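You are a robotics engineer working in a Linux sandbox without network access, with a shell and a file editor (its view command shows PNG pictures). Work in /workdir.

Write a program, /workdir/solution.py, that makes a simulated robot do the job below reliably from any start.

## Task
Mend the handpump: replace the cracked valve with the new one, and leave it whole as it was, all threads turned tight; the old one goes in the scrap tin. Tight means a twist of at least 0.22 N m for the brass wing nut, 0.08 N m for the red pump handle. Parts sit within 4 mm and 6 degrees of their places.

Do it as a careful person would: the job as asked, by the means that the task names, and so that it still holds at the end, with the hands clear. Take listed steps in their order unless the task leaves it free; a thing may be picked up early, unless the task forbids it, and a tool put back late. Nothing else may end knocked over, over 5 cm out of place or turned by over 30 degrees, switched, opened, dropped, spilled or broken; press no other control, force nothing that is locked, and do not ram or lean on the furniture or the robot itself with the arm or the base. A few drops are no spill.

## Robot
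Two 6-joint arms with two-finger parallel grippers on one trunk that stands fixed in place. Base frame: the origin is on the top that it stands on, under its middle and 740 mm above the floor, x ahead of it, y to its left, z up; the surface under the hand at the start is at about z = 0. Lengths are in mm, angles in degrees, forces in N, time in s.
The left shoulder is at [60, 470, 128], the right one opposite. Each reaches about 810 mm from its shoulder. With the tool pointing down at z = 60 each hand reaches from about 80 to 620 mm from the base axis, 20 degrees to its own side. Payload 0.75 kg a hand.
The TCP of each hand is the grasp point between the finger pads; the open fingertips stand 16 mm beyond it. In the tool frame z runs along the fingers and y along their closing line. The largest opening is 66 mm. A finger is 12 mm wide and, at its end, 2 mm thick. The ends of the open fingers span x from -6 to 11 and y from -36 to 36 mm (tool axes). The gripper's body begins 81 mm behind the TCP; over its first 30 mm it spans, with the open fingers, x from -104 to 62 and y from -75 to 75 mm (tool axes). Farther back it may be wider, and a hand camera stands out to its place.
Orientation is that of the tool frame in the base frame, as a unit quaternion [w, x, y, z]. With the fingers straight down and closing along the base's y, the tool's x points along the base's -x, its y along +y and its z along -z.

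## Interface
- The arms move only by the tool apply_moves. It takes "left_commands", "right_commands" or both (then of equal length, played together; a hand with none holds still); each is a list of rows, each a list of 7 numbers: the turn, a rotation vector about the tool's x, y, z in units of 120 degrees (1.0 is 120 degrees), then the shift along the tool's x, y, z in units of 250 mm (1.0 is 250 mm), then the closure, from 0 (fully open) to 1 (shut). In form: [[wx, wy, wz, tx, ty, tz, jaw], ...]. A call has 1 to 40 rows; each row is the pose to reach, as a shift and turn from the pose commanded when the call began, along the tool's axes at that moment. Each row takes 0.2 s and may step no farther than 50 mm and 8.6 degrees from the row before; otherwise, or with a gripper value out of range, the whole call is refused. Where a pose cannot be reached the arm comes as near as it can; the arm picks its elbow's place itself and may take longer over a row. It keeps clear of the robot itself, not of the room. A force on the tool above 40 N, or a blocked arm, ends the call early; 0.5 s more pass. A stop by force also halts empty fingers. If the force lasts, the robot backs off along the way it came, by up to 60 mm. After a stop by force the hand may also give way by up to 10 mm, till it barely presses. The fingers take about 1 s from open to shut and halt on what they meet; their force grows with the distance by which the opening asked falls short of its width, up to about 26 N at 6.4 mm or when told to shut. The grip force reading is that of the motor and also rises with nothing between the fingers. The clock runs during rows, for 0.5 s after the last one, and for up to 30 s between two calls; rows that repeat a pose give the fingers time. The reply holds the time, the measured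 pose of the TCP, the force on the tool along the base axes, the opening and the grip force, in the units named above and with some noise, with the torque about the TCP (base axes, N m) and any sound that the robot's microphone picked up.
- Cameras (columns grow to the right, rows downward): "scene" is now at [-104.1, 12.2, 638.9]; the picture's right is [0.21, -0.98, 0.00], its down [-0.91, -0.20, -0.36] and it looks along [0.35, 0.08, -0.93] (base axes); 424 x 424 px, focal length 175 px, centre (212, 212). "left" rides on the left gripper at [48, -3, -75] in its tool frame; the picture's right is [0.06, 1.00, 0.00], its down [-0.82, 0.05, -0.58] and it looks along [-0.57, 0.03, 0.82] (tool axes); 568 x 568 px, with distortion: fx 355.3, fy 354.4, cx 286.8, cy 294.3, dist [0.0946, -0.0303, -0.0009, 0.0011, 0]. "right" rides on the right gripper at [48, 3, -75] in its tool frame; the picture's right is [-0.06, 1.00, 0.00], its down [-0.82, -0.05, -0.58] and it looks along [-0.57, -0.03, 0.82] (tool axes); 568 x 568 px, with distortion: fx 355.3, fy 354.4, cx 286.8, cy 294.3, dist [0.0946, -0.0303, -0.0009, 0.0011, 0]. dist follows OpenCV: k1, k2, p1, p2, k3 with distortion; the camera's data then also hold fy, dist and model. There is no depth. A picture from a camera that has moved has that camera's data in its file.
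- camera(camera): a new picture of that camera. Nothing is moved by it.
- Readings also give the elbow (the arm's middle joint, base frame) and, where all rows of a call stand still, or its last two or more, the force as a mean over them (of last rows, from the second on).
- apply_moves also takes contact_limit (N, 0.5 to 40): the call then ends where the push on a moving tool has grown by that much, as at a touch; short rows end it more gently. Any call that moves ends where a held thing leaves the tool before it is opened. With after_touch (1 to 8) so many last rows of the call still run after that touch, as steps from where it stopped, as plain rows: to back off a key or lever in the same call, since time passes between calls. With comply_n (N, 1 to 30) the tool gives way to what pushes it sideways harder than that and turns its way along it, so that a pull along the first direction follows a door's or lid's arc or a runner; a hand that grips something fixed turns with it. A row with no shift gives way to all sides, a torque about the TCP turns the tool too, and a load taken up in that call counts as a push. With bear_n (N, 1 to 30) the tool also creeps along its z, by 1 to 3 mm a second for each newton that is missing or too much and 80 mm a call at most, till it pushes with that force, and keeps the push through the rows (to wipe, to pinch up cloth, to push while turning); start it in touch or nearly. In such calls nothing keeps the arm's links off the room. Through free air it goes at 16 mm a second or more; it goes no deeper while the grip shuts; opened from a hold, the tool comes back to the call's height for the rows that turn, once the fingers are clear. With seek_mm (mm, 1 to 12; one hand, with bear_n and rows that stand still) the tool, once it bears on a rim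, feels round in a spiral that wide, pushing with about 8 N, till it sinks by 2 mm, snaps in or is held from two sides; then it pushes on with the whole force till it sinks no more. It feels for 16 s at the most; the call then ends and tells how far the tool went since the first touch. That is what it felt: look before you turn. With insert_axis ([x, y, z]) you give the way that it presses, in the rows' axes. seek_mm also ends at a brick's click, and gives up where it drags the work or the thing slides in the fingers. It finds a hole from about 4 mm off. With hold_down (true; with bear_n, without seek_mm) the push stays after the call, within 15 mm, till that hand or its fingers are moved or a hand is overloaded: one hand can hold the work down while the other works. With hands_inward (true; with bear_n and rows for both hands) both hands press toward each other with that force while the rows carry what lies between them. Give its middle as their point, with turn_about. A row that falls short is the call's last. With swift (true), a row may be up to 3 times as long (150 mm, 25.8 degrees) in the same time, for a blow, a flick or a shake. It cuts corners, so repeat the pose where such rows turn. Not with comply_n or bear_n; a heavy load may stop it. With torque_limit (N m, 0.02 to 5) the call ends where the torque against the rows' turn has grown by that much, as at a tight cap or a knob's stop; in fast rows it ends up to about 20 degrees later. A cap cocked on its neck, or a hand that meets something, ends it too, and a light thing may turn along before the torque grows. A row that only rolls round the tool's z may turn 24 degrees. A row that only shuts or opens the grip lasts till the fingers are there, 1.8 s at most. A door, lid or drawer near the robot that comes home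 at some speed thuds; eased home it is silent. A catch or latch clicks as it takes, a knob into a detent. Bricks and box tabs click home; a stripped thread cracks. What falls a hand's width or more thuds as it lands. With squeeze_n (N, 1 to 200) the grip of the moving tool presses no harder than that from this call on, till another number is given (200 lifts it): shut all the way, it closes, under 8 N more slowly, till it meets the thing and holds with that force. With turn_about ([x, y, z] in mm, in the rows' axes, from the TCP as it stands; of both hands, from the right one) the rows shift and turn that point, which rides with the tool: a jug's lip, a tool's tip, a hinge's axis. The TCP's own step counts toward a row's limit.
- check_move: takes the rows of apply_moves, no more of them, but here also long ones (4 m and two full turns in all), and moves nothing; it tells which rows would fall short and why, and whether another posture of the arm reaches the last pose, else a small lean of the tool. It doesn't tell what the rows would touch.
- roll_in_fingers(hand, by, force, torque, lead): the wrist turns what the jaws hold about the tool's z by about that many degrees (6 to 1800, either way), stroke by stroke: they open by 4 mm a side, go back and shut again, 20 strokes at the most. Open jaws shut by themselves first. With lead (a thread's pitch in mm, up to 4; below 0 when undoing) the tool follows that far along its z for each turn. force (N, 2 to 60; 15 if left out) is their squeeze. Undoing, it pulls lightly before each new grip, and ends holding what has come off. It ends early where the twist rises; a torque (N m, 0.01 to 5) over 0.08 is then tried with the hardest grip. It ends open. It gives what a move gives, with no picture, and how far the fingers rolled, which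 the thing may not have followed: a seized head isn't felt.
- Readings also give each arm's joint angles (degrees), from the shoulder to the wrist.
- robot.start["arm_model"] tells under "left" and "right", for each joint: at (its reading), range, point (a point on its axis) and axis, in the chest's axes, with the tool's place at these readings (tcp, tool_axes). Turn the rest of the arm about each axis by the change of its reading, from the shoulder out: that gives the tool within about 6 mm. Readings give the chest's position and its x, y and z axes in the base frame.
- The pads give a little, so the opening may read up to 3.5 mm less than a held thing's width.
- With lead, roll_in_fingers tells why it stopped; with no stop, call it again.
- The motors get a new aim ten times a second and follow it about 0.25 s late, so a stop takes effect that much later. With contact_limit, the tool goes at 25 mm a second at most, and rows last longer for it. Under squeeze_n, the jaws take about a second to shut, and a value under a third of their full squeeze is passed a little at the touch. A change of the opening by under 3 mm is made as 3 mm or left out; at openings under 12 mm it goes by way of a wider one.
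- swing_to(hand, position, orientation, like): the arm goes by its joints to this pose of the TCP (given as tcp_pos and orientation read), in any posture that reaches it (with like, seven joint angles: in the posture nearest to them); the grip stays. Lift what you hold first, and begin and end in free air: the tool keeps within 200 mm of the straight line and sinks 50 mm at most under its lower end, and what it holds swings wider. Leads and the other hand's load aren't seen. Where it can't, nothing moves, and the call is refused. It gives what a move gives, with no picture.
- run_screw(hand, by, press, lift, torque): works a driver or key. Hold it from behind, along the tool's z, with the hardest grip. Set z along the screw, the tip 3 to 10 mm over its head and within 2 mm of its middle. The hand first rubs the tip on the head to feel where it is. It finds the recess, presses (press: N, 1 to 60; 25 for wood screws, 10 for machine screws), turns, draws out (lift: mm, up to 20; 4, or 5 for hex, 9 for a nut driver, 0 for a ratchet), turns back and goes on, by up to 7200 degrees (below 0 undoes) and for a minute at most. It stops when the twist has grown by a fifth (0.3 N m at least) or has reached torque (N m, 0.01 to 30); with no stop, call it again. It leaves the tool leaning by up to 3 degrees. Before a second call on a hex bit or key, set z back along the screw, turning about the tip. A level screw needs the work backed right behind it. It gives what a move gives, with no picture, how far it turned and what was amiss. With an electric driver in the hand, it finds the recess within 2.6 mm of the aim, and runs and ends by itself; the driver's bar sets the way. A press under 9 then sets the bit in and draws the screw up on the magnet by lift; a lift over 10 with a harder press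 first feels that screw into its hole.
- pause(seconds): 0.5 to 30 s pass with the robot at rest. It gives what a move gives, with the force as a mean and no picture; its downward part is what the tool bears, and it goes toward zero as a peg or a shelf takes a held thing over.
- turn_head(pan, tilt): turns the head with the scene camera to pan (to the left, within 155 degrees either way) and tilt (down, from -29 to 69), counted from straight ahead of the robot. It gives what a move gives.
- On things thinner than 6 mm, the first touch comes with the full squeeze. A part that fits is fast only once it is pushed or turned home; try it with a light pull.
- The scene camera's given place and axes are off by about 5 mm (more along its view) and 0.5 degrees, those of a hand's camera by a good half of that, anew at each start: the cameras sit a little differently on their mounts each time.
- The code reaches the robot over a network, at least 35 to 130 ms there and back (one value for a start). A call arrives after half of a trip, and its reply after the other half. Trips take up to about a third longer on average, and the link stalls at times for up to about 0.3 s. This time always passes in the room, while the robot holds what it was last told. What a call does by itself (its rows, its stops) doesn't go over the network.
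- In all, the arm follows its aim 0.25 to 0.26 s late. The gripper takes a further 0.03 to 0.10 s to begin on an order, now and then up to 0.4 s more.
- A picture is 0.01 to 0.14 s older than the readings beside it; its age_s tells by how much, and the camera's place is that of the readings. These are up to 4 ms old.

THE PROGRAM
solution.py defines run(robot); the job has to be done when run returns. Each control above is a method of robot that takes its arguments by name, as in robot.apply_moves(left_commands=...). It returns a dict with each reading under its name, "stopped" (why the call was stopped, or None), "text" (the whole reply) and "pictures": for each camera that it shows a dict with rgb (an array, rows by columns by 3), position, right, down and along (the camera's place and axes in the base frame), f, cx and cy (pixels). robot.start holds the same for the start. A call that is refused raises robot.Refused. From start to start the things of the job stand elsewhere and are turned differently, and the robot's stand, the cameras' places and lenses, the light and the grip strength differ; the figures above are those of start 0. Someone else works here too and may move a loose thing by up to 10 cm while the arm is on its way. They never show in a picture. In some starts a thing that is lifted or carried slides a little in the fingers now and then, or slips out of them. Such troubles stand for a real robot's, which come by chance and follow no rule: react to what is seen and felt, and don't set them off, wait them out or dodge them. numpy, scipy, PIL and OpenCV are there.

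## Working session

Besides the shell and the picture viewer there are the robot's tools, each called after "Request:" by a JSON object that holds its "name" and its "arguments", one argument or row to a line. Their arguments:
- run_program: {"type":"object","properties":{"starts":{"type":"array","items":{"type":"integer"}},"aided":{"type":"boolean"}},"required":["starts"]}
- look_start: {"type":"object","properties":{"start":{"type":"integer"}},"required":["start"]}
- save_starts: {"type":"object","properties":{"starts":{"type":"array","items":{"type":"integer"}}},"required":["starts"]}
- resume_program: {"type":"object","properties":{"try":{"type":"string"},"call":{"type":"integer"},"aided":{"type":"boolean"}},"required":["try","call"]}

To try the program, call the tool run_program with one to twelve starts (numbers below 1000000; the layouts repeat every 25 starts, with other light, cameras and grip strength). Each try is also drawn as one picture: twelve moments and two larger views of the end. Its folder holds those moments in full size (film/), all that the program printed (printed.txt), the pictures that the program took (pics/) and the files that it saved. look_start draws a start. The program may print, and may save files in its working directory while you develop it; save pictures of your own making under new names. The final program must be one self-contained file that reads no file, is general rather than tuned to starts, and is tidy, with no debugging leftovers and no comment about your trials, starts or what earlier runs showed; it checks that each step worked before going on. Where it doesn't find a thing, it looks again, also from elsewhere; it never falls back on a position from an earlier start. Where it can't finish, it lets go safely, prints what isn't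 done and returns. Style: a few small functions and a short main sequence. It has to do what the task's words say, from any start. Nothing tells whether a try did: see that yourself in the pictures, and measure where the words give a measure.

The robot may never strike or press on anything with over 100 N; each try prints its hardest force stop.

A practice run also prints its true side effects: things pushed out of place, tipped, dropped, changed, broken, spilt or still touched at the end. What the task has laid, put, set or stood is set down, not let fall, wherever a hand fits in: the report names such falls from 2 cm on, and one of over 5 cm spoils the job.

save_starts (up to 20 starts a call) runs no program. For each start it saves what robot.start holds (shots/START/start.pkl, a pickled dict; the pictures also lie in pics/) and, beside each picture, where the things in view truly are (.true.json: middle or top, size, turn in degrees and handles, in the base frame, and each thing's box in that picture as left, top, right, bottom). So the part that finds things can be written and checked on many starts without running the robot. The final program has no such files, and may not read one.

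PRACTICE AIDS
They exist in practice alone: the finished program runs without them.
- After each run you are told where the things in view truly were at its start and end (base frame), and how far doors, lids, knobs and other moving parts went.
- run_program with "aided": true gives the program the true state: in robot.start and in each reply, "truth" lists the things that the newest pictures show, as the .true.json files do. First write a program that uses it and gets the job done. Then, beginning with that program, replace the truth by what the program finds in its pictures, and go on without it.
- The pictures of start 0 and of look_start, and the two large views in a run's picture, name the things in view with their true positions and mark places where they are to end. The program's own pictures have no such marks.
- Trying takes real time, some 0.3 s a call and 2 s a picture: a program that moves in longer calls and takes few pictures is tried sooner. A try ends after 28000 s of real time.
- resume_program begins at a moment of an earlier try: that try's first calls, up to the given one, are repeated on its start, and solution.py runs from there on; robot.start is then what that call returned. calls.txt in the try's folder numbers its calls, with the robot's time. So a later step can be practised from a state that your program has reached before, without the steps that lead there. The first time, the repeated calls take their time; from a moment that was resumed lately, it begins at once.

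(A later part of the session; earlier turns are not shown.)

```bash
cd /workdir && cat src/d_arm.py src/e_parts.py
```

```text
# ---------------------------------------------------------------- the arm

HIGH = 262  # the height at which a hand clears the whole pump


class Arm:
    """One arm, in the pump's frame. Its readings are off, so it learns their error from pictures of the pump."""

    JOINTS = [0, 1, 3, 4, 5, 6]
    DOUBT = np.array([[.01, .3, .3, 2.3, 1.5, 2],        # joint offsets
                      [.001, .03, .08, .25, .25, .001],  # joint flex for each N m
                      [.25, .25, .25, 2.5, 2.5, 2.5],    # the camera on its mount
                      [.3, .3, 10, 30, 30, 1.5]])        # the pump on the top
    SOFT = np.array([0, -.11, -.2, -.6, -.6, 0])         # degrees that a joint gives way for each N m
    WAIST, STRAIGHT, REACH = 75.5, 12, 592               # the limits of the first joint, the elbow and the reach
    LEAST, MOST = np.array([[-60, -100, 20, -150, 14, -168], [74.5, 65, 172, 150, 123, 168]])  # angles that work well
    NOISE = carry(upright(Z * 110)) @ np.diag([.01, .01, .01, .05, .05, .05]) @ carry(upright(Z * 110)).T
    reply = None  # the newest readings, of both arms

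    def __init__(self, robot, name):
        self.robot, self.name, Arm.reply = robot, name, robot.start
        model, camera = robot.start["arm_model"][name], robot.start["pictures"][name]
        chest = np.array(robot.start["chest position"])
        self.at, self.point, self.axis = (np.array(model[k], float)[self.JOINTS] for k in ("at", "point", "axis"))
        self.point += chest
        self.axis /= np.linalg.norm(self.axis, axis=1)[:, None]
        self.rest = frame(model["tool_axes"], model["tcp"] + chest)
        self.mount = inv(self.read()) @ frame([camera[k] for k in ("right", "down", "along")], camera["position"])
        self.load, self.held, self.span = None, None, 0
        self.pump, self.error, self.sightings, self.gains = HOME, np.zeros((4, 6)), [], None
        self.covariance = np.diag(self.DOUBT.ravel() ** 2)
        self.command, self.jaw, self.sag, self.way = self.read(), 0., np.array([0, .35, .7, .5, .1, 0]), np.zeros(6)

    def get(self, reading):
        return self.reply[f"{self.name}_{reading}"]

    def read(self):
        w, *v = self.get("orientation")
        angle = 2 * np.degrees(np.arctan2(np.linalg.norm(v), w))
        return pose(rot(np.array(v) / np.linalg.norm(v) * angle), self.get("tcp_pos"))

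    def joints(self):
        return self.solve(self.read(), np.array(self.get("joint angles"))[self.JOINTS])

    def chain(self, q):
        """Each joint's axis and place, and the tool's pose, in the base frame."""
        T, axes, points = HOME, [], []
        for point, axis, angle in zip(self.point, self.axis, q - self.at):
            R = rot(axis * angle)
            T = T @ pose(R, point - R @ point)
            axes.append(T[:3, :3] @ axis)
            points.append(apply(T, point))
        return np.array(axes), np.array(points), T @ self.rest

    def solve(self, goal, q):
        for _ in range(40):
            axes, points, T = self.chain(q)
            miss = np.r_[3 * rotvec(goal[:3, :3] @ T[:3, :3].T), goal[:3, 3] - T[:3, 3]]
            if np.abs(miss).max() < .01:
                break
            J = np.c_[3 * axes, np.radians(np.cross(axes, T[:3, 3] - points))].T
            step = np.linalg.solve(J.T @ J + 1e-3 * np.eye(6), J.T @ miss)
            q = q + step / max(1, np.abs(step).max() / 20)
            q[2] = max(q[2], self.STRAIGHT)
        return q

    def weight(self, q):
        """Rough torque of the arm's own weight on each joint, N m."""
        axes, points, T = self.chain(q)
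        masses = (.8, points[1:3].mean(0), 1), (.7, points[3], 2), (.3, points[4], 4), (.8, apply(T, [-10, 0, -110]), 5)
        return sum((np.cross(c - points, -9.81e-3 * m * Z) * axes).sum(1) * (np.arange(6) <= j) for m, c, j in masses)

    def bend(self, q):
        return self.error[0] + self.error[1] * self.weight(q)

    def origin(self):
        return self.pump @ nudge(self.error[3])

    def here(self):
        q = self.joints()
        return inv(self.origin()) @ self.chain(q + self.bend(q))[2]

    def aim(self, goal, q):
        """Joint readings at which the tool truly stands at goal."""
        true = self.solve(self.origin() @ goal, q)
        return true - self.bend(true - self.bend(true))

    def camera(self, q):
        """The camera's pose at joint readings q, and how each error moves what it sees."""
        axes, points, T = self.chain(q + self.bend(q))
        place = inv(self.origin()) @ T @ self.mount @ nudge(self.error[2])
        twists = carry(inv(self.origin())) @ np.c_[axes, np.radians(np.cross(points, axes))].T
        return place, np.c_[twists, twists * self.weight(q), carry(place), -np.eye(6)]

    def hand(self):
        return self.here(), fingers(self.get("grip_width"))

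    def picture(self):
        data = self.robot.camera(camera=self.name)["pictures"][self.name]
        if self.gains is None:
            self.gains = balance(data["rgb"])
        return Picture(data, self.camera(self.joints())[0], [self.hand()], self.gains)

    def learn(self, picture, shape, others=()):
        """Correct the arm's error by a picture, just taken, of pump parts that are in their places."""
        J = self.camera(self.joints())[1]
        T, share, doubt = picture.spot([HOME], shape, J @ self.covariance @ J.T + 16 * self.NOISE, others, FAR)
        note("learn", self.name, share, gap(upright(Z * 110), T @ upright(Z * 110)))  # dev
        if share > .65:
            self.correct(picture, T, HOME, doubt)
        return share > .65

    def correct(self, picture, seen, true, doubt):
        """Take in that the picture shows a thing at the pose seen which truly is at true, give or take doubt."""
        q, doubt = self.joints(), carry(true) @ doubt @ carry(true).T + self.NOISE
        self.sightings.append((q, inv(picture.place) @ seen @ inv(true), np.linalg.inv(doubt)))
        for _ in range(3):
            H = np.diag(self.DOUBT.ravel() ** -2)
            slope = H @ self.error.ravel()
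            for readings, pump, trust in self.sightings:
                place, J = self.camera(readings)
                H, slope = H + J.T @ trust @ J, slope + J.T @ trust @ gap(HOME, place @ pump)
            self.error = self.error - np.linalg.solve(H, slope).reshape(4, 6)
        self.covariance = np.linalg.inv(H)
        picture.place, picture.in_front = self.camera(q)[0], [self.hand()]

    def rows(self, poses):
        return {self.name + "_commands": [[*map(float, gap(self.command, T) / np.repeat([120, 250], 3)), self.jaw] for T in poses]}

    def send(self, poses, **options):
        """Command these poses, one a row; tells why the call ended early, if it did."""
        for i in range(0, len(poses), 40):
            part = poses[i:i + 40]
            Arm.reply = self.robot.apply_moves(**self.rows(part), **options)
            self.command = part[-1]
            why = self.reply["stopped"] or next((key for key in self.reply if "out of reach" in key), None)
            if why:
                note("STOP", why[:110], S(self), tru(self.load.name, self.here()[:3, 3]) if self.load else "")  # dev
                self.command = self.read()
                return why

    def has_lost(self):
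        return self.load and self.get("grip_width") < self.span - 4

    def follow(self, path, **options):
        """Go through the true poses of path, leading each joint by its sag and its friction."""
        q, poses = self.joints(), [self.command]
        for T in path:
            last, q = q, self.aim(T, q)
            self.way = np.where(np.abs(q - last) > .06, np.sign(q - last), self.way)
            weight = self.weight(q)
            led = q + self.sag + self.SOFT * weight + self.way * [.3, .09 * max(weight[1], 2), .45, .2, .12, .3]
            led[0] = min(led[0], self.WAIST + 1)
            poses += between(poses[-1], self.chain(led)[2], 45, 8.5)
        why = self.send(poses[1:], **options)
        if self.has_lost():
            raise Slipped(f"the {self.load.name} slipped from the {self.name} hand")
        if why and ("force on the tool" in why or "blocked" in why):
            raise Trouble(f"the {self.name} hand met something")
        if why and "left the tool" in why and len(path) > 1:
            passed = np.argmin([np.linalg.norm(gap(self.here(), T)) for T in path[:-1]])
            return self.follow(path[passed + 1:], **options)
        return why

    def move(self, *goals, mm=30, deg=7):
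        path = [self.here()]
        for goal in goals:
            path += between(path[-1], goal, mm, deg)
        self.follow(path[1:])

    def settle(self, goal, within=1.3, tries=5):
        """Learn the sag here, in free air, till the tool stands at goal."""
        for i in range(tries):
            if np.linalg.norm(self.get("force")) > 20:
                raise Trouble(f"the {self.name} hand leans on something")
            q = self.joints()
            self.sag = np.clip(self.sag + (self.aim(goal, q) - q) * (.6 if i else .9), -4, 4)
            if np.linalg.norm(gap(goal, self.here()).reshape(2, 3), axis=1).max() < within:
                break
            self.follow([goal])

    def grip(self, width):
        self.jaw = float(np.clip(1 - width / 66, 0, 1))
        self.send([self.command])
        return self.get("grip_width")

    def wrist(self, T):
        """Where the wrist stands from the shoulder with the tool at T."""
        return apply(self.origin() @ T, apply(inv(self.rest), self.point[4])) - self.point[1]

    def reaches(self, T):
        """Whether T suits the joints. The roll keeps to half a turn, so that the short way to a pose is always open."""
        wrist = self.wrist(T)
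        if abs(wrap(yaw(T) + 120 * np.sign(self.point[0, 1]))) > 91 or wrist[0] < 0 or np.linalg.norm(wrist) > self.REACH + 10:
            return False
        q = self.aim(T, np.array([50., -10, 110, 0, 70, -70]))
        return np.all((self.LEAST < q) & (q < self.MOST))

    def may_go(self, T):
        """Whether the robot itself finds the way down to T clear of its body."""
        poses = [self.chain(self.aim(G, self.joints()))[2] for G in (self.over(T, HIGH), T)]
        return self.reaches(T) and "every row is in reach" in self.robot.check_move(**self.rows(poses))["text"]

    def over(self, T, height):
        """T raised toward height, as far as the arm reaches."""
        x, y, z = self.wrist(T)
        return shift(T, Z * max(min(height - T[2, 3], np.sqrt(max(self.REACH ** 2 - x * x - y * y, 0)) - z), 0))

    def rise(self, height=HIGH):
        top = self.over(self.here(), height)
        if top[2, 3] > self.here()[2, 3] + 5:
            self.move(top, mm=9 if self.load else 15)

    def travel(self, goal, height=HIGH):
        """Go up to height, across, and down to goal."""
        path = [self.over(T, height) for T in between(self.here(), goal, 20 if self.load else 30, 7)]
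        self.rise(height)
        self.follow(path)
        if path[-1][2, 3] > goal[2, 3] + 100:
            self.settle(path[-1], 3, 2)
        if path[-1][2, 3] > goal[2, 3]:
            self.move(goal, mm=20)
        if np.linalg.norm(gap(goal, self.here())) > 35:
            raise Trouble(f"the {self.name} arm was held up")

    def view(self, target, side, lean, distance):
        """The tool pose at which the camera has target in the middle of its picture."""
        return tool(target, side, lean, apply(self.mount, Z * distance))

    def look(self, *view):
        self.move(self.view(*view))
        return self.picture()



# ---------------------------------------------------------------- the things on the top

@dataclass
class Hold:
    """A tool pose in a part's frame, the part's width there, and a mark against choosing it."""
    pose: np.ndarray
    width: float
    mark: float = 0


class Part:
    """A loose thing: its last known pose, its seat among the pump parts around, and the ways it can rest on the top.

    It looks the same after a turn by period. The job needs one of its holds; spare ones serve to bring it in reach."""

    def __init__(self, name, shape, period, seat=HOME, around=BASE, holds=(), spare=(), fallen=(), opening=52, more=()):
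        self.name, self.shape, self.period, self.rests = name, shape, period, [HOME, *fallen]
        self.seat, self.pose, self.around, self.gap = seat, seat, around, 0
        self.holds, self.spare, self.opening = list(holds), list(spare), opening
        self.bulk = Solid(np.vstack([solid.points for solid in [*shape, *more]]))

    def over_seat(self, T):
        return np.linalg.norm((T - self.seat)[:2, 3]) < 10 and T[2, 3] > self.seat[2, 3] - 6 and tilt(T) < 20

    def in_seat(self, T):
        return np.all(np.abs(T - self.seat)[:3, 3] < [7, 7, 2.5]) and tilt(T) < 4


def clearance(T, opening, dots):
    """How far the open hand at T stays from the dots."""
    near = apply(inv(T), dots)
    return min(solid.distance(near) for solid in HAND + fingers(opening))


def lying(radius, roll):
    """The two ways in which a round part lies on its side, along x, propped on a wing or spout."""
    return [pose(rot(Y * 90) @ rot(Z * way * roll), Z * radius) for way in (1, -1)]


def holds_across(rests, point, pad, width):
    return [Hold(inv(rest) @ tool(point, side, lean, pad), width)
            for rest in rests for side in (0, 180) for lean in (-42, -20, 0, 20, 45)]


def holds_around(height, leans, pad, width):
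    return [Hold(tool(Z * height, side, lean, pad), width) for side in range(0, 360, 10) for lean in leans]


def knob_holds(*leans):
    return holds_around(14, leans, (3.5, 0, 11), 20.5)


def nut_hold(side):
    """The hold on a nut from this side, near a multiple of 90 degrees from its wings: by the wing tips or by the hub."""
    if round(side / 90) % 2:
        return Hold(tool(Z * 15.5, side, 48, (3, 0, 8)), 38.8, 15)
    return Hold(tool(Z * 10.5, side, 48, (3.5, 0, 11)), 16.8)


def handle_hold(side):
    return Hold(tool(Z * 169, side, 55, (3.5, 0, 6)), 17.2, abs(wrap(side - 90, 180)) / 3)


def wing_nut(name, y):
    from_above = [Hold(tool(Z * 15.5, side, lean, (3, 0, 10)), 38.8) for side in (90, 270) for lean in (-25, 0, 25)]
    return Part(f"{name} wing nut", NUT, 180, upright([0, y, PLATE_TOP], 90), SHELL,
                [nut_hold(side) for side in (0, 90, 180, 270)],
                from_above + holds_across(lying(9, 68), (5, 0, 4.5), (3.5, 0, 16), 16.8), lying(9, 68))


def barrel():
    spout = np.vstack([solid.dots for solid in BARREL[1:]])
    spare = holds_around(91, (-20, 21, 42), (3.5, 0, 8), 57) + holds_across(lying(29, 105), (46, 0, 29), (3.5, 0, 8), 57)
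    return Part("barrel", BARREL, 360, BARREL_SEAT, BASE, [Hold(tool(Z * 91, 55, 21, (3.5, 0, 8)), 57)],
                [hold for hold in spare if clearance(hold.pose, 66, spout) > 0], lying(29, 105), 66)


class Bench:
    """The arms, what is known to stand on the top, and pictures that show where it is bare."""

    def __init__(self, left, right):
        self.arms, self.nuts = (left, right), {"left": wing_nut("left", STUD), "right": wing_nut("right", -STUD)}
        self.piston = Part("piston", PISTON, 180, PISTON_SEAT, SHELL,
                           [handle_hold(side + skew) for side in (90, -90) for skew in (0, 25, -25)],
                           opening=60, more=[drum(80, HEAD, HEAD + 12)])
        self.plate, self.barrel = Part("plate", PLATE + HOLES, 180, PLATE_SEAT, BODY), barrel()
        self.old, self.new = (Part(name, shape, 1, VALVE_SEAT, BASE, knob_holds(27), knob_holds(0, 42, 47, 56), opening=40)
                              for name, shape in (("cracked valve", OLD_VALVE), ("new valve", VALVE)))
        self.tin = Part("scrap tin", TIN, 90, more=[drum(60, 0, 1)])
        self.parts = [*self.nuts.values(), self.piston, self.barrel, self.old, self.new, self.tin]
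        self.fixed, self.pictures = np.vstack([solid.dots for solid in BASE + placed(inv(left.origin()), ROBOT)]), []

    def dots(self, but):
        return np.vstack([self.fixed] + [apply(p.pose, p.bulk.dots) for p in self.parts if p is not but])

    def cluttered(self, points):
        """How much of the top under these points was never seen bare, from 0 to 1."""
        return 1 - np.max([picture.has("wood", HOME, points * [1, 1, 0]) for picture in self.pictures], 0).mean()
```

```bash
cd /workdir && cat src/f_looking.py src/g_handling.py
```

```text
# ---------------------------------------------------------------- looking

REST = {"left": tool((0, 250, 300), 45, 10), "right": tool((170, -480, 300), -60, 10)}

# Views of the pump: side, lean, distance and the height looked at.
VIEWS = {"left": [(50, 15, 320, 130), (90, 45, 300, 80), (90, 55, 210, 80), (70, 35, 240, 130), (70, 15, 210, 130),
                  (10, 0, 260, 130), (-20, 15, 190, 130)],
         "right": [(-55, 10, 320, 130), (-85, 45, 260, 130), (-70, 55, 220, 80), (-40, 55, 260, 80),
                   (-55, 20, 210, 130), (-25, 15, 210, 130)]}

# High views of the top: the point looked at, side and lean.
LOOKOUTS = {"left": [((-40, 160, 0), 30, -10), ((130, -20, 0), 70, -18), ((-70, 40, 0), 60, -5), ((60, 200, 0), 70, -15),
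                     ((-110, 220, 0), 0, -5), ((130, -150, 0), 110, 0)],
            "right": [((-40, -290, 0), -25, -10), ((140, -160, 0), -60, -15), ((260, -330, 0), -110, -15),
                      ((-70, -260, 0), -50, 0), ((0, -380, 0), -10, -15)]}


def rest(arm):
    if np.linalg.norm(gap(REST[arm.name], arm.here())) > 40:
        arm.travel(REST[arm.name])


def make_way(arm, bench):
    for other in bench.arms:
        if other is not arm:
            rest(other)


def find_pump(arm):
    """Look over the middle of the top for the red handle on its green body."""
    for target in ([160, 60, 130], [200, 140, 130], [200, -40, 130], [300, 60, 130]):
        picture = arm.look(target, 50, 10, 380)
        guesses = [upright(p * [1, 1, 0], a) for p in picture.blobs("red", 220, 400, 4000) for a in range(-90, 90, 10)]
        T, share, doubt = picture.spot(guesses, PUMP, [3, 3, 10, 15, 15, 15], rough=FAR)
        note("find_pump", len(guesses), share, P(T))  # dev
        if share > .65:
            arm.pump = upright(T[:3, 3] * [1, 1, 0], yaw(T))
            return arm.correct(picture, T, HOME, doubt)
    raise Trouble("the pump was not found")


def calibrate(arm):
    seen = sum(arm.learn(arm.look(Z * height, *view), PUMP) for *view, height in VIEWS[arm.name])
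    note("calibrated", arm.name, seen, arm.error.ravel(), P(arm.origin()))  # dev
    if seen < 4:
        raise Trouble(f"the {arm.name} hand cannot see the pump well enough")


def spread(T, doubt):
    """The covariance, in T's axes, of turns and shifts that are in doubt along the pump's axes."""
    axes = carry(pose(T[:3, :3].T))
    return axes @ np.diag(np.square(doubt)) @ axes.T


def levelled(T):
    return upright(T[:3, 3], yaw(T)) if tilt(T) < 8 else T


def locate(picture, part, expected, doubt, others=()):
    """The pose of a part that should be about where expected, if the picture shows it. Nuts and handle may have spun."""
    search = part.shape, spread(expected, doubt), [*others, (HOME, part.around)]
    T, share, _ = picture.spot([expected], *search)
    spins = [expected @ upright(Z * up, a) for a in range(0, 180, 10) for up in (0, -2, 2) if part.period == 180]
    for guesses in spins, *([shift(expected, d)] for d in np.r_[np.eye(3), -np.eye(3)] * doubt[3:] * 3):
        if share < .8:
            other, its_share, _ = picture.spot(guesses, *search)
            if its_share > share + .06:
                T, share = other, its_share
    note("see", part.name, share, gap(expected, T), P(T), tru(part.name, T[:3, 3]))  # dev
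    spun = yaw(inv(expected) @ T)
    return T @ upright([0, 0, 0], wrap(spun, part.period) - spun) if share > .5 else None


def see(arm, part, others=(), doubt=(1, 1, 15, 4, 4, 1)):
    """Measure a part that should be about where it was; tells whether it is there."""
    T = locate(arm.picture(), part, part.pose, doubt, others)
    if T is not None:
        part.pose = levelled(T)
    return T is not None


def guesses(picture, bench, part):
    """For each patch of the part's colour and each way of resting there: the part's poses, turned all round."""
    solid = max((solid for solid in part.shape if solid.colour), key=lambda solid: np.ptp(solid.points, axis=0)[:2].prod())
    area = np.sort(np.ptp(solid.points, axis=0))[1:].prod()
    known = [(other.pose, other.shape) for other in bench.parts if other is not part]
    for level in {0, BASE_TOP, part.seat[2, 3]}:
        for rest in part.rests:
            middle = apply(rest, solid.points.mean(0))
            for blob in picture.blobs(solid.colour, level + middle[2], area / 5, area * 4)[:6]:
                if (level == 0 or np.linalg.norm(blob[:2]) < 85) and picture.shows(HOME, blob[None], known):
                    yield [upright(blob, a) @ shift(rest, -middle) for a in range(0, 360 if tilt(rest) else part.period, 15)]


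def recognise(picture, bench, part):
    """Look for a part all over a picture, upright or fallen; tells whether it was found."""
    best = 0
    for poses in guesses(picture, bench, part):
        T, share, _ = picture.spot(poses, part.shape, spread(poses[0], [2, 2, 15, 15, 15, 2]), [(HOME, BASE)], FAR)
        note("spot", part.name, share, picture.cover(T, part.shape), picture.shows(T, part.bulk.dots).mean(), P(T), tru(part.name, T[:3, 3]))  # dev
        possible = part.over_seat(T) or min(solid.distance(apply(T, part.bulk.dots)) for solid in BASE[:2]) > -4
        if possible and share > .65 and picture.cover(T, part.shape) > best and picture.shows(T, part.bulk.dots).mean() > .7:
            best, part.pose = picture.cover(T, part.shape), levelled(T)
    return best > 0


def look_out(arm, lookout):
    arm.travel(arm.view(*lookout, 390))
    return arm.picture()


def find(arm, bench, part):
    """Look for a part from high up: first with this hand and near where it was, then all over the top."""
    views = [(hand, lookout) for hand in bench.arms for lookout in LOOKOUTS[hand.name]]
    for hand, lookout in sorted(views, key=lambda v: np.linalg.norm(v[1][0] - part.pose[:3, 3]) + 200 * (v[0] is not arm)):
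        make_way(hand, bench)
        if recognise(look_out(hand, lookout), bench, part):
            note("found", part.name, P(part.pose), tru(part.name, part.pose[:3, 3]))  # dev
            return make_way(arm, bench)
    raise Trouble(f"the {part.name} was not found")


def survey(left, right):
    """Learn where the pump, the new valve and the tin are, and how each arm errs."""
    find_pump(left)
    pictures = {}
    for arm in (left, right):
        calibrate(arm)
        pictures[arm] = [look_out(arm, lookout) for lookout in LOOKOUTS[arm.name]]
        rest(arm)
        right.pump = right.pump if arm is right else left.origin()
    bench = Bench(left, right)
    bench.pictures = pictures[left] + pictures[right]
    for arm, part in ((left, bench.new), (right, bench.tin)):
        if not any(recognise(picture, bench, part) for picture in pictures[arm]):
            find(arm, bench, part)
    return bench


# ---------------------------------------------------------------- taking, carrying and setting down

UNDERSIDE = np.array([[x, y, z] for x, z in ((20, -30), (30, -55), (60, -75), (60, -100)) for y in range(-60, 61, 20)])
CORNERS = np.vstack([solid.points for solid in HAND + fingers(66)])
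SPOTS = [(-10, 165), (20, 210), (45, -150), (100, -160), (140, -40), (195, -158), (215, -130), (200, -380), (300, -250), (270, -380)]


def room(arm, T, opening, dots):
    """How far the hand at T stays from the dots, if it is above the top and the arm can stand there."""
    return min(clearance(T, opening, dots), 22) if apply(T, CORNERS)[:, 2].min() > -5 and arm.reaches(T) else -99


def comfort(arm, bench, T, opening, dots):
    """Room counts most; then a bare top under the hand, and a wrist near the robot."""
    space = room(arm, T, opening, dots)
    return space - 20 * bench.cluttered(apply(T, UNDERSIDE)) - arm.wrist(T)[0] / 100 if space > -8 else -99


def free_places(bench, part):
    """The poses in which a part can rest on the bare top for a while."""
    dots = bench.dots(part)
    poses = [upright([*spot, 0], a) @ rest for spot in SPOTS for a in range(0, 360, 30) for rest in part.rests]
    return [T for T in poses if part.bulk.distance(apply(inv(T), dots)) > 15 and bench.cluttered(apply(T, part.bulk.dots)) < .2]


def next_grip(arm, bench, part, holds):
    """The hand and hold to grip a part with. Where arm cannot have one of holds yet, also the places to move it to."""
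    dots, grips, goals, places = bench.dots(part), [(arm, hold) for hold in holds], [], []

    def suits(hand, hold, T):
        return room(hand, T @ hold.pose, part.opening, dots) > 10

    for _ in range(4):
        scores = [comfort(hand, bench, part.pose @ hold.pose, part.opening, dots) - hold.mark - 3 * (hand is not arm) for hand, hold in grips]
        for score, (hand, hold) in sorted(zip(scores, grips), key=lambda pair: -pair[0])[:12]:
            if score > -40 and hand.may_go(part.pose @ hold.pose):
                note("take", part.name, hand.name, score, len(goals), H(part.pose @ hold.pose))  # dev
                return hand, hold, goals
        places = places or free_places(bench, part)
        goals = [T for T in places if any(suits(*grip, T) for grip in grips)]
        grips = [(hand, hold) for hand in bench.arms for hold in part.holds + part.spare if any(suits(hand, hold, T) for T in goals)]
    raise Trouble(f"no hand can get at the {part.name}")


def close_on(arm, part, hold, way_in):
    """Go to a hold on a part by this last shift, and grip; tells whether the part is in the fingers."""
    goal = part.pose @ hold.pose
    arm.move(shift(goal, -way_in))
    arm.settle(shift(goal, -way_in), 2)
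    arm.move(goal, mm=10)
    arm.settle(goal, 1.8, 3)
    before = gap(goal, arm.here())  # dev
    arm.span = arm.grip(0)
    note("grip", part.name, hold.width, before, S(arm))  # dev
    if abs(arm.span - hold.width) < 3:
        arm.load, arm.held = part, inv(arm.here()) @ part.pose
        arm.held[1, 3] = inv(hold.pose)[1, 3]
    else:
        arm.grip(part.opening)
    return arm.load is part


def let_go(arm):
    part, arm.load = arm.load, None
    part.pose = levelled(arm.here() @ arm.held)
    arm.grip(part.opening)


def pick_up(arm, bench, part, hold):
    """Go over a part and grip it if it is still there; if not, find it. Tells whether the hand holds it."""
    expected = part.pose
    make_way(arm, bench)
    arm.rise()
    arm.grip(part.opening)
    hold.mark += 2  # so that another is tried if this one keeps failing
    arm.travel(shift(expected @ hold.pose, Z * 30))
    if not see(arm, part):
        find(arm, bench, part)
    elif np.linalg.norm(gap(expected, part.pose)) < 15 and close_on(arm, part, hold, -Z * 15):
        hold.mark -= 2
    return arm.load is part


def take(arm, bench, part, holds=None):
    """Grip a part by one of its holds. If need be, first stand it up or move it to where that can be done."""
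    for _ in range(12):
        if arm.load is part:
            return
        hand, hold, goals = next_grip(arm, bench, part, holds or part.holds)
        if pick_up(hand, bench, part, hold) and goals:
            put(hand, bench, goals)
    raise Trouble(f"the {part.name} could not be gripped")


def bring(arm, T):
    """Carry the held part to pose T, with its foot above the studs on the way."""
    goal = T @ inv(arm.held)
    arm.travel(goal, max(HIGH, STUD_TOP + 22 + goal[2, 3] - T[2, 3]))
    arm.settle(goal, 2)


def lower(arm, height):
    """Go straight down till the held part is at this height or stands on something; gives the part's pose."""
    start = arm.here()
    way = (start @ arm.held)[2, 3] - height
    for down in np.arange(2, way + 12, 2):
        arm.move(shift(start, -Z * down))
        sunk = start[2, 3] - arm.here()[2, 3]
        note("  down", down, gap(start, arm.here()) @ carry(pose(start[:3, :3])).T, arm.get("force"))  # dev
        if sunk > way or down > sunk + 12 or arm.get("force")[2] > 5:
            break
    arm.move(shift(arm.here(), -Z))
    return arm.here() @ arm.held


def facing(arm, spots, sides):
    """The poses of the held part, upright at these spots, at which the wrist leans toward these sides."""
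    x, y, _ = -inv(arm.held)[:3, 2]
    return [upright([*spot, 0][:3], side - np.degrees(np.arctan2(y, x))) for spot in spots for side in sides]


def best_place(arm, bench, places):
    """Of these poses for the held part, the one that leaves the most room and lies best on the bare top."""
    part, dots = arm.load, bench.dots(arm.load)

    def score(T):
        space = min(comfort(arm, bench, T @ inv(arm.held), part.opening, dots), part.bulk.distance(apply(inv(T), dots)))
        return space - 40 * bench.cluttered(apply(T, 1.2 * part.bulk.dots)) - tilt(T) / 5

    for T in sorted(places, key=score, reverse=True)[:12]:
        if score(T) > -90 and arm.may_go(T @ inv(arm.held)):
            note("place", part.name, score(T), P(T), H(T @ inv(arm.held)))  # dev
            return T
    raise Trouble(f"there is no place for the {part.name}")


def set_down(arm, bench, place):
    """Set the held part down at a place just under it, and see where it stands."""
    part = arm.load
    arm.move(shift(place, Z * 8) @ inv(arm.held), mm=8)
    lower(arm, place[2, 3] - 2)
    let_go(arm)
    part.pose[2, 3] = place[2, 3]
    arm.move(shift(arm.here(), Z * 30), mm=10)
    if not see(arm, part):
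        find(arm, bench, part)


def put(arm, bench, places):
    place = best_place(arm, bench, places)
    bring(arm, shift(place, Z * 20))
    set_down(arm, bench, place)


def put_aside(arm, bench, part, spots, sides):
    take(arm, bench, part)
    put(arm, bench, facing(arm, spots, sides))


def line_up(arm, goal, eye):
    """Hold the held part at goal, as the camera of the arm eye sees it among the pump parts around its seat."""
    part = arm.load
    for _ in range(4):
        picture, hand = eye.picture(), [arm.hand()]
        eye.learn(picture, part.around, hand + [(arm.here() @ arm.held, part.shape)])
        T = locate(picture, part, arm.here() @ arm.held, (4, 4, 8, 2, 2, 3), hand)
        if T is None:
            raise Trouble(f"the {part.name} cannot be seen in the hand")
        arm.held = inv(arm.here()) @ T
        note("  line_up", gap(goal, T))  # dev
        if np.abs(gap(goal, T) / [1, 1, 1, .6, .6, 1.5]).max() < 1:
            return
        arm.move(goal @ inv(arm.held), mm=5, deg=3)
        arm.settle(goal @ inv(arm.held), .6, 8)
    if np.abs(gap(goal, arm.here() @ arm.held)).max() > 3:
        raise Trouble(f"the {part.name} does not line up")


def insert(arm, seat, mouth, eye):
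    """Lower the held part into its seat, whose mouth is at this height; where it catches, try a little beside."""
    part = arm.load
    for aside in ((0, 0), (0, 0), (0, 0), (0, -1), (0, 1), (1, 0), (-1, 0), (0, 0)):
        line_up(arm, shift(seat, [*aside, mouth + 3 - seat[2, 3]]), eye)
        above, reached = arm.here(), lower(arm, seat[2, 3] + .5)
        reached[2, 3] = max(reached[2, 3], seat[2, 3])
        seen = locate(eye.picture(), part, reached, (2, 2, 3, 2, 2, 2), [arm.hand()])
        note("insert", part.name, aside, P(reached), tru(part.name, reached[:3, 3]))  # dev
        if seen is not None and part.in_seat(seen):
            return
        arm.move(shift(above, Z * 5), mm=5)
    raise Trouble(f"the {part.name} does not go into its seat")


def leave_seated(arm, eye):
    """Let go of the part just fitted, and see that it stays in its seat."""
    part = arm.load
    let_go(arm)
    if not (see(eye, part, [arm.hand()]) and part.in_seat(part.pose)):
        raise Trouble(f"the {part.name} is not in its seat")
```

```bash
cd /workdir && cat src/h_nuts.py src/i_job.py src/z_dev.py x5.py x6.py
```

```text
# ---------------------------------------------------------------- the wing nuts

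SIDES = {"left": (2, 95), "right": (-80, 8)}  # between which each hand can turn the nut on its side
TIGHT = .48  # N m as read, which includes the wrist's own friction
UP, DOWN = 1, -1


def back(T, by):
    return T @ pose(p=-Z * by)


def see_nut(arm, nut):
    """Measure a nut on its stud and the gap between it and the plate; tells whether it is there."""
    picture, stud = arm.picture(), nut.seat[:2, 3]
    T = locate(picture, nut, upright([*stud, nut.pose[2, 3]], yaw(nut.pose)), (.5, .5, 15, 1, 1, 3))
    if T is None or np.linalg.norm(T[:2, 3] - stud) > 5:
        return False
    plate = picture.fit(PLATE_SEAT, PLATE, (1, 1, 1, 2, 2, 1), [(T, NUT), (HOME, BASE), (PISTON_SEAT, PISTON[1:2])])[0]
    nut.pose, nut.gap = upright([*stud, T[2, 3]], yaw(T)), (inv(plate) @ T)[2, 3] - 12
    note("gap", nut.gap)  # dev
    return True


def on_stud(arm, bench, nut):
    """Go and see whether a nut that should be on its stud is there; if not, find it."""
    if not nut.over_seat(nut.pose):
        return False
    make_way(arm, bench)
    arm.rise()
    arm.grip(nut.opening)
    arm.travel(back(tool(nut.seat[:3, 3] + Z * 25, np.mean(SIDES[arm.name]), 48), 42))
    if see_nut(arm, nut):
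        return True
    find(arm, bench, nut)
    if nut.over_seat(nut.pose):
        raise Trouble(f"the {nut.name} cannot be made out on its stud")
    return False


def best_side(arm, nut, way):
    """The side from which a nut can be turned farthest. The fingers may stand a little askew, least on the wing tips."""
    first = SIDES[arm.name][way == DOWN]
    askew = 5 if nut_hold(first - yaw(nut.pose)).width > 30 else 12
    return first + way * max((way * (yaw(nut.pose) - first) + askew) % 90 - askew, 0)


def face_nut(arm, nut, way):
    """Bring the open hand before a nut, ready to turn it this way; gives the angle by which it can."""
    for _ in range(5):
        side = best_side(arm, nut, way)
        arm.move(back(arm.here(), 10), back(nut.pose @ nut_hold(side - yaw(nut.pose)).pose, 10), deg=8)
        if see_nut(arm, nut) and abs(best_side(arm, nut, way) - side) < 6:
            return SIDES[arm.name][way == UP] - best_side(arm, nut, way)
    raise Trouble(f"the {nut.name} is not to be seen on its stud")


def turn_nut(arm, angle, step, press=0, **options):
    start, stud = arm.here(), arm.load.seat[:3, 3]
    angles = np.linspace(0, angle, int(abs(angle) / step) + 2)[1:]
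    return arm.follow([shift(turn(start, a, stud), Z * (PITCH * a / 360 - press)) for a in angles], **options)


def comes_off(arm):
    """Pull lightly on the gripped part."""
    start = arm.here()
    for up in (8, 16):
        arm.move(shift(start, Z * up), mm=4)
        note("pull", up, arm.here()[2, 3] - start[2, 3], S(arm), tru("nut", start[:3, 3]))  # dev
        if arm.here()[2, 3] - start[2, 3] < (up - 5) / 2:
            arm.move(shift(start, -Z), mm=4)
            return False
    return True


def comes_tight(arm, angle):
    """Turn the gripped nut down by angle, and from where it resists in small steps; tells whether it is tight."""
    end = yaw(arm.here()) + angle
    if turn_nut(arm, angle, 8 if arm.load.gap > 1.2 else 2, torque_limit=.15):
        start = arm.here()
        for more in np.arange(0, wrap(end - yaw(start)) - 6, -1.5):
            arm.follow([turn(start, more, arm.load.seat[:3, 3])])
            note("  tighten", more, yaw(arm.here()) - yaw(start), S(arm), tru("nut", start[:3, 3]))  # dev
            if arm.get("torque")[2] > TIGHT:
                arm.move(arm.here())
                return True
    return False


def stroke(arm, nut, way, angle):
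    """Grip the nut before the hand and turn it. Tells whether it came tight, or came off and stays in the hand."""
    hold = nut_hold(SIDES[arm.name][way == UP] - angle - yaw(nut.pose))
    if not close_on(arm, nut, hold, 10 * (nut.pose @ hold.pose)[:3, 2]):
        return False
    done = False
    with suppress(Slipped):
        if way == DOWN:
            done = comes_tight(arm, angle)
        else:
            turn_nut(arm, angle, 8)
            if nut.pose[2, 3] > STUD_TOP - 4 and comes_off(arm):
                return True
    note("turned", S(arm))  # dev
    let_go(arm)
    return done


def unscrew(arm, nut):
    """Undo a nut; the hand ends holding it, clear of the handle."""
    for _ in range(60):
        if stroke(arm, nut, UP, face_nut(arm, nut, UP)):
            return arm.move(back(turn(arm.here(), -45, nut.seat[:3, 3]), 20), mm=8)
    raise Trouble(f"the {nut.name} does not come off")


def start_nut(arm, bench, nut):
    """Set a nut on its stud and turn it till the thread holds it."""
    first, last = SIDES[arm.name]
    take(arm, bench, nut)
    goal = shift(facing(arm, [nut.seat[:2, 3]], [last - 4])[0], Z * (STUD_TOP + 3))
    bring(arm, shift(turn(goal, -45, goal[:3, 3]), Z * 10 + 15 * heading(np.mean(SIDES[arm.name]))))
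    arm.move(shift(goal, Z * 5) @ inv(arm.held), mm=8)
    for _ in range(5):
        line_up(arm, goal, arm)
        stands = lower(arm, STUD_TOP - 5)
        note("on stud", P(stands), tru("nut", stands[:3, 3]))  # dev
        if stands[2, 3] < STUD_TOP - 1:
            turn_nut(arm, first - last + 4, 4, press=4)
            if not comes_off(arm):
                return let_go(arm)
        arm.move(shift(arm.here(), Z * 5), shift(goal, Z * 5) @ inv(arm.held), mm=8)
    raise Trouble(f"the {nut.name} does not take the thread")


def screw_down(arm, nut, gap=-np.inf):
    """Turn a nut till it is tight or only this gap is left. Tells whether it got there, or stuck between two grips."""
    short = 0
    for _ in range(60):
        angle = face_nut(arm, nut, DOWN)
        short = short + 1 if angle > -30 else 0
        there = nut.gap < gap and angle < -60 or stroke(arm, nut, DOWN, angle) and nut.gap < 2
        if there or short == 4:
            arm.move(back(arm.here(), 10), back(tool(nut.pose[:3, 3] + Z * 22, np.mean(SIDES[arm.name]), 48), 22))
            return there
    raise Trouble(f"the {nut.name} does not go down its stud")


# ---------------------------------------------------------------- the job

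# Where things are put aside, and the sides that the wrist may lean toward there.
NUT_PLACES = {"left": ([(0, 135), (40, 135), (-30, 150), (0, 200), (-50, 190), (-70, 150), (-40, 240)], range(0, 101, 10)),
              "right": ([(300, -250), (320, -150), (330, -470)], (-70, -90))}
PISTON_PLACES = [(270, -380), (330, -320)], (-65,)
BARREL_PLACES = [(45, -150), (60, -170), (100, -160)], (0, 10, 20, 40)
BETWEEN_HANDS = [(195, -158), (215, -130)], (135, 145)


def remove_nut(arm, bench):
    nut = bench.nuts[arm.name]
    if on_stud(arm, bench, nut):
        unscrew(arm, nut)
    put_aside(arm, bench, nut, *NUT_PLACES[arm.name])


def scrap(arm, bench):
    """Set the cracked valve down in the tin."""
    valve, tin = bench.old, bench.tin
    for _ in range(5):
        if not arm.load and np.all(np.abs((inv(tin.pose) @ valve.pose)[:3, 3]) < [35, 35, 25]):
            return
        take(arm, bench, valve, knob_holds(42))
        expected = tin.pose[:3, 3]
        place = best_place(arm, bench, facing(arm, [(*expected[:2], 4)], range(-90, 41, 10)))
        bring(arm, shift(place, Z * 70))
        if not see(arm, tin, [(arm.here() @ arm.held, VALVE)]):
            find(arm, bench, tin)
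        elif np.linalg.norm(tin.pose[:3, 3] - expected) < 15:
            set_down(arm, bench, place)
    raise Trouble("the cracked valve does not get into the tin")


def fit_valve(arm, bench):
    take(arm, bench, bench.new)
    seat = facing(arm, [VALVE_SEAT[:3, 3]], [0])[0]
    bring(arm, shift(seat, Z * 25))
    insert(arm, seat, COLLAR_TOP, arm)
    leave_seated(arm, arm)


def fit_barrel(arm, bench, eye):
    take(arm, bench, bench.barrel)
    bring(arm, shift(BARREL_SEAT, Z * 20))
    eye.travel(eye.view(Z * 45, -60, 25, 230))
    insert(arm, BARREL_SEAT, COLLAR_TOP, eye)
    leave_seated(arm, eye)


def fit_piston(arm, bench, eye):
    """Lower the piston into the barrel. The plate rides on its head till it lies on the barrel, over the studs."""
    take(arm, bench, bench.piston)
    hover = facing(arm, [Z * (STUD_TOP + 12)], [-65])[0]
    bring(arm, hover)
    eye.travel(eye.view(Z * 165, 70, 15, 250))
    piston, held = arm.load, arm.held
    arm.load, arm.held = bench.plate, held @ upright(Z * HEAD, -yaw(hover))
    try:
        insert(arm, PLATE_SEAT, STUD_TOP + 3, eye)
    finally:
        arm.load, arm.held = piston, held
    lower(arm, PISTON_SEAT[2, 3])
    leave_seated(arm, eye)


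def square_handle(arm, bench):
    """The handle swivels freely: fingers that shut on it turn it back over the studs."""
    piston, hold = bench.piston, handle_hold(90)
    arm.rise()
    arm.grip(piston.opening)
    for _ in range(4):
        arm.travel(shift(PISTON_SEAT @ hold.pose, Z * 30))
        if see(arm, piston) and abs(wrap(yaw(piston.pose), 180)) < 2.5:
            return
        piston.pose = PISTON_SEAT
        if close_on(arm, piston, hold, -Z * 15):
            let_go(arm)
    raise Trouble("the handle does not stay straight")


def fit_nut(arm, bench):
    """Stop just short of the plate: a nut that is tightened alone tips it."""
    nut = bench.nuts[arm.name]
    if not on_stud(arm, bench, nut):
        start_nut(arm, bench, nut)
    screw_down(arm, nut, .75)


def tighten(arm, bench, other):
    """Where the nut meets the plate at an angle at which no grip bites, rock the plate a little with both nuts."""
    nut = bench.nuts[arm.name]
    if not on_stud(arm, bench, nut):
        raise Trouble(f"the {nut.name} has left its stud")
    if not screw_down(arm, nut):
        for hand, way in ((arm, UP), (other, DOWN)):
            its_nut = bench.nuts[hand.name]
            if on_stud(hand, bench, its_nut):
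                stroke(hand, its_nut, way, face_nut(hand, its_nut, way))
        raise Trouble(f"the {nut.name} does not come tight")


def plan(left, right, bench):
    """The steps of the job: what each is called, its function, its arm and the function's other arguments."""
    return [("take off the left wing nut", remove_nut, left),
            ("take off the right wing nut", remove_nut, right),
            ("turn the handle straight", square_handle, left),
            ("lift out the piston and the plate", put_aside, right, bench.piston, *PISTON_PLACES),
            ("lift off the barrel", put_aside, left, bench.barrel, *BARREL_PLACES),
            ("take out the cracked valve", put_aside, left, bench.old, *BETWEEN_HANDS),
            ("put the cracked valve in the tin", scrap, right),
            ("fit the new valve", fit_valve, left),
            ("fit the barrel", fit_barrel, left, right),
            ("fit the piston and the plate", fit_piston, right, left),
            ("turn the handle clear of the studs", square_handle, left),
            ("screw on the left wing nut", fit_nut, left),
            ("screw on the right wing nut", fit_nut, right),
            ("tighten the right wing nut", tighten, right, left),
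            ("tighten the left wing nut", tighten, left, right),
            ("leave the handle as it was", square_handle, left)]


def empty_hands(bench):
    """After a trouble: find what has slipped, leave what is fast, and set down what is loose."""
    for arm in bench.arms:
        part = arm.load
        if part:
            make_way(arm, bench)
            if arm.has_lost():
                let_go(arm)
                find(arm, bench, part)
            elif comes_off(arm):
                put(arm, bench, free_places(bench, part))
            else:
                let_go(arm)


def persist(bench, step, arm, *arguments):
    """Do a step; after a trouble, take it up again from how things stand."""
    for tries_left in range(5, -1, -1):
        try:
            empty_hands(bench)
            make_way(arm, bench)
            return step(arm, bench, *arguments)
        except Trouble as trouble:
            note("TROUBLE", trouble, S(arm))  # dev
            if not tries_left:
                raise


def run(robot):
    arms, bench, to_do = (Arm(robot, "left"), Arm(robot, "right")), None, [("mend the pump",)]
    try:
        bench = survey(*arms)
        to_do = plan(*arms, bench)
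        while to_do:
            checkpoint(str(16 - len(to_do)), *arms, bench)  # dev
            persist(bench, *to_do[0][1:])
            to_do.pop(0)
    except (Trouble, robot.Refused) as trouble:
        print(f"Stopped: {trouble}. Not done: {', '.join(step[0] for step in to_do)}.")
        note("GAVE UP", traceback.format_exc())  # dev
        with suppress(Trouble, robot.Refused):
            bench and empty_hands(bench)
    for arm in sorted(arms, key=lambda arm: -arm.here()[2, 3]):
        with suppress(Trouble, robot.Refused):
            rest(arm)
# ---------------------------------------------------------------- dev harness
import pickle,time,traceback
np.set_printoptions(precision=2,suppress=True,linewidth=200)
LOG=[None];NOW={'t':0,'n':0,'truth':[],'pic':0}
def note(*a):
    if LOG[0] is None: LOG[0]=open('log.txt','w')
    print('%6.1f c%d'%(NOW['t'],NOW['n']),*[('%.2f'%x if isinstance(x,float) else x) for x in a],file=LOG[0],flush=True)
def tru(name,near=None):
    name=name.split()[-1];c=[t for t in NOW['truth'] if name in t['name']]
    if not c: return None
    pos=lambda t:np.array(t.get('centre') or t['top'])-[130,80,0]
    t=min(c,key=lambda t:np.linalg.norm(pos(t)[:2]-np.array(near)[:2])) if near is not None else c[0]
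    return 'TRUE[%s %s yaw %s tilt %s z %s]'%(name,pos(t).astype(int).tolist(),t.get('yaw'),t.get('tilt'),t.get('foot_top_z'))
def P(T): return '(%s yaw %.1f tilt %.1f)'%(T[:3,3].round(1),yaw(T),tilt(T))
def H(T):
    z=-T[:3,2];return 'p%s side %.0f lean %.0f'%(T[:3,3].round(1),np.degrees(np.arctan2(z[1],z[0])),np.degrees(np.arccos(z[2])))
def S(A):
    T=A.here();z=-T[:3,2]
    return 'p%s side %.0f lean %.0f F%s M%s w%s/%s'%(T[:3,3].round(1),np.degrees(np.arctan2(z[1],z[0])),np.degrees(np.arccos(z[2])),A.get('force'),A.get('torque'),A.get('grip_width'),A.get('gripper_force'))
class Proxy:
    def __init__(s,robot): s.r=robot;s.start=robot.start;s.Refused=robot.Refused
    def __getattr__(s,name):
        def call(**k):
            r=getattr(s.r,name)(**k);NOW['n']+=1;NOW['t']=r.get('t',NOW['t']);NOW['truth']=r.get('truth') or NOW['truth']
            for key in r:
                if 'sound' in key or 'heard' in key: note('SOUND',key,r[key])
            if name=='camera': NOW['data']=r['pictures'][k['camera']]
            return r
        return call
_picture=Arm.picture
def picture(s):
    p=_picture(s);NOW['pic']+=1
    d=dict(data=NOW['data'],place=p.place,tool=s.here(),width=s.get('grip_width'),gains=s.gains,truth=NOW['truth'],q=s.joints(),name=s.name)
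    pickle.dump(d,open('p%03d.pkl'%NOW['pic'],'wb'));note('PIC',NOW['pic'],s.name);return p
Arm.picture=picture
_follow=Arm.follow;PATHS=[]
def follow(s,path,*a,**k):
    r=_follow(s,path,*a,**k);PATHS.append((s.name,NOW['n'],s.get('grip_width'),np.array(path),s.here(),s.joints(),s.get('force'),s.solve(s.command,s.joints()),s.way.copy(),s.weight(s.joints()),r));return r
Arm.follow=follow
def _module():
    import sys,types
    if __name__!='prog':
        m=types.ModuleType('prog');m.__dict__.update(globals());sys.modules['prog']=m
        for c in(Arm,Part,Bench,Solid,Picture,Hold): c.__module__='prog'
Arm.__getstate__=lambda a:{k:v for k,v in a.__dict__.items() if k!='robot'}
Picture.__getstate__=lambda a:{**a.__dict__,'smooth':None,'masks':{'wood':a.masks['wood']}}
def checkpoint(tag,*state):
    note('CHECKPOINT',tag);_module()
    try: pickle.dump(PATHS,open("paths.pk","wb"));pickle.dump(state,open('ck_%s.pk'%tag,'wb'))
    except Exception: note(traceback.format_exc())
def restore(robot,run,start,tag):
    _module();out=pickle.load(open('/workdir/runs/%03d_start%d/ck_%s.pk'%(run,start,tag),'rb'))
    left,right,old=out;bench=Bench(left,right);bench.pictures=old.pictures
    for p,q in zip(bench.parts,old.parts):
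        p.pose=q.pose
        for a in(left,right):
            a.robot=robot;a.__dict__.pop('reply',None)
            if a.load is q: a.load=p
    Arm.reply=robot.start if robot else pickle.load(open('/workdir/shots/0/start.pkl','rb'))
    return left,right,bench
_run=run
def run(robot):
    t0=time.time()
    try: _run(Proxy(robot))
    except Exception: note(traceback.format_exc());print(traceback.format_exc().strip().split('\n')[-1][:150])
    pickle.dump(PATHS,open('paths.pk','wb'));note('END real',time.time()-t0);print('t',NOW['t'])
import os
START=int(os.getcwd().split('start')[1].split('_')[0]) if 'start' in os.getcwd() else 0
def run(robot):
    left,right,bench=restore(robot,25,13,'5');NOW['t']=robot.start['t']
    take(left,bench,bench.barrel);see_load(left);start=left.here()
    for up in range(9,200,9):
        left.move(shift(start,Z*up));note('lift',up,S(left),tru('barrel'))
```

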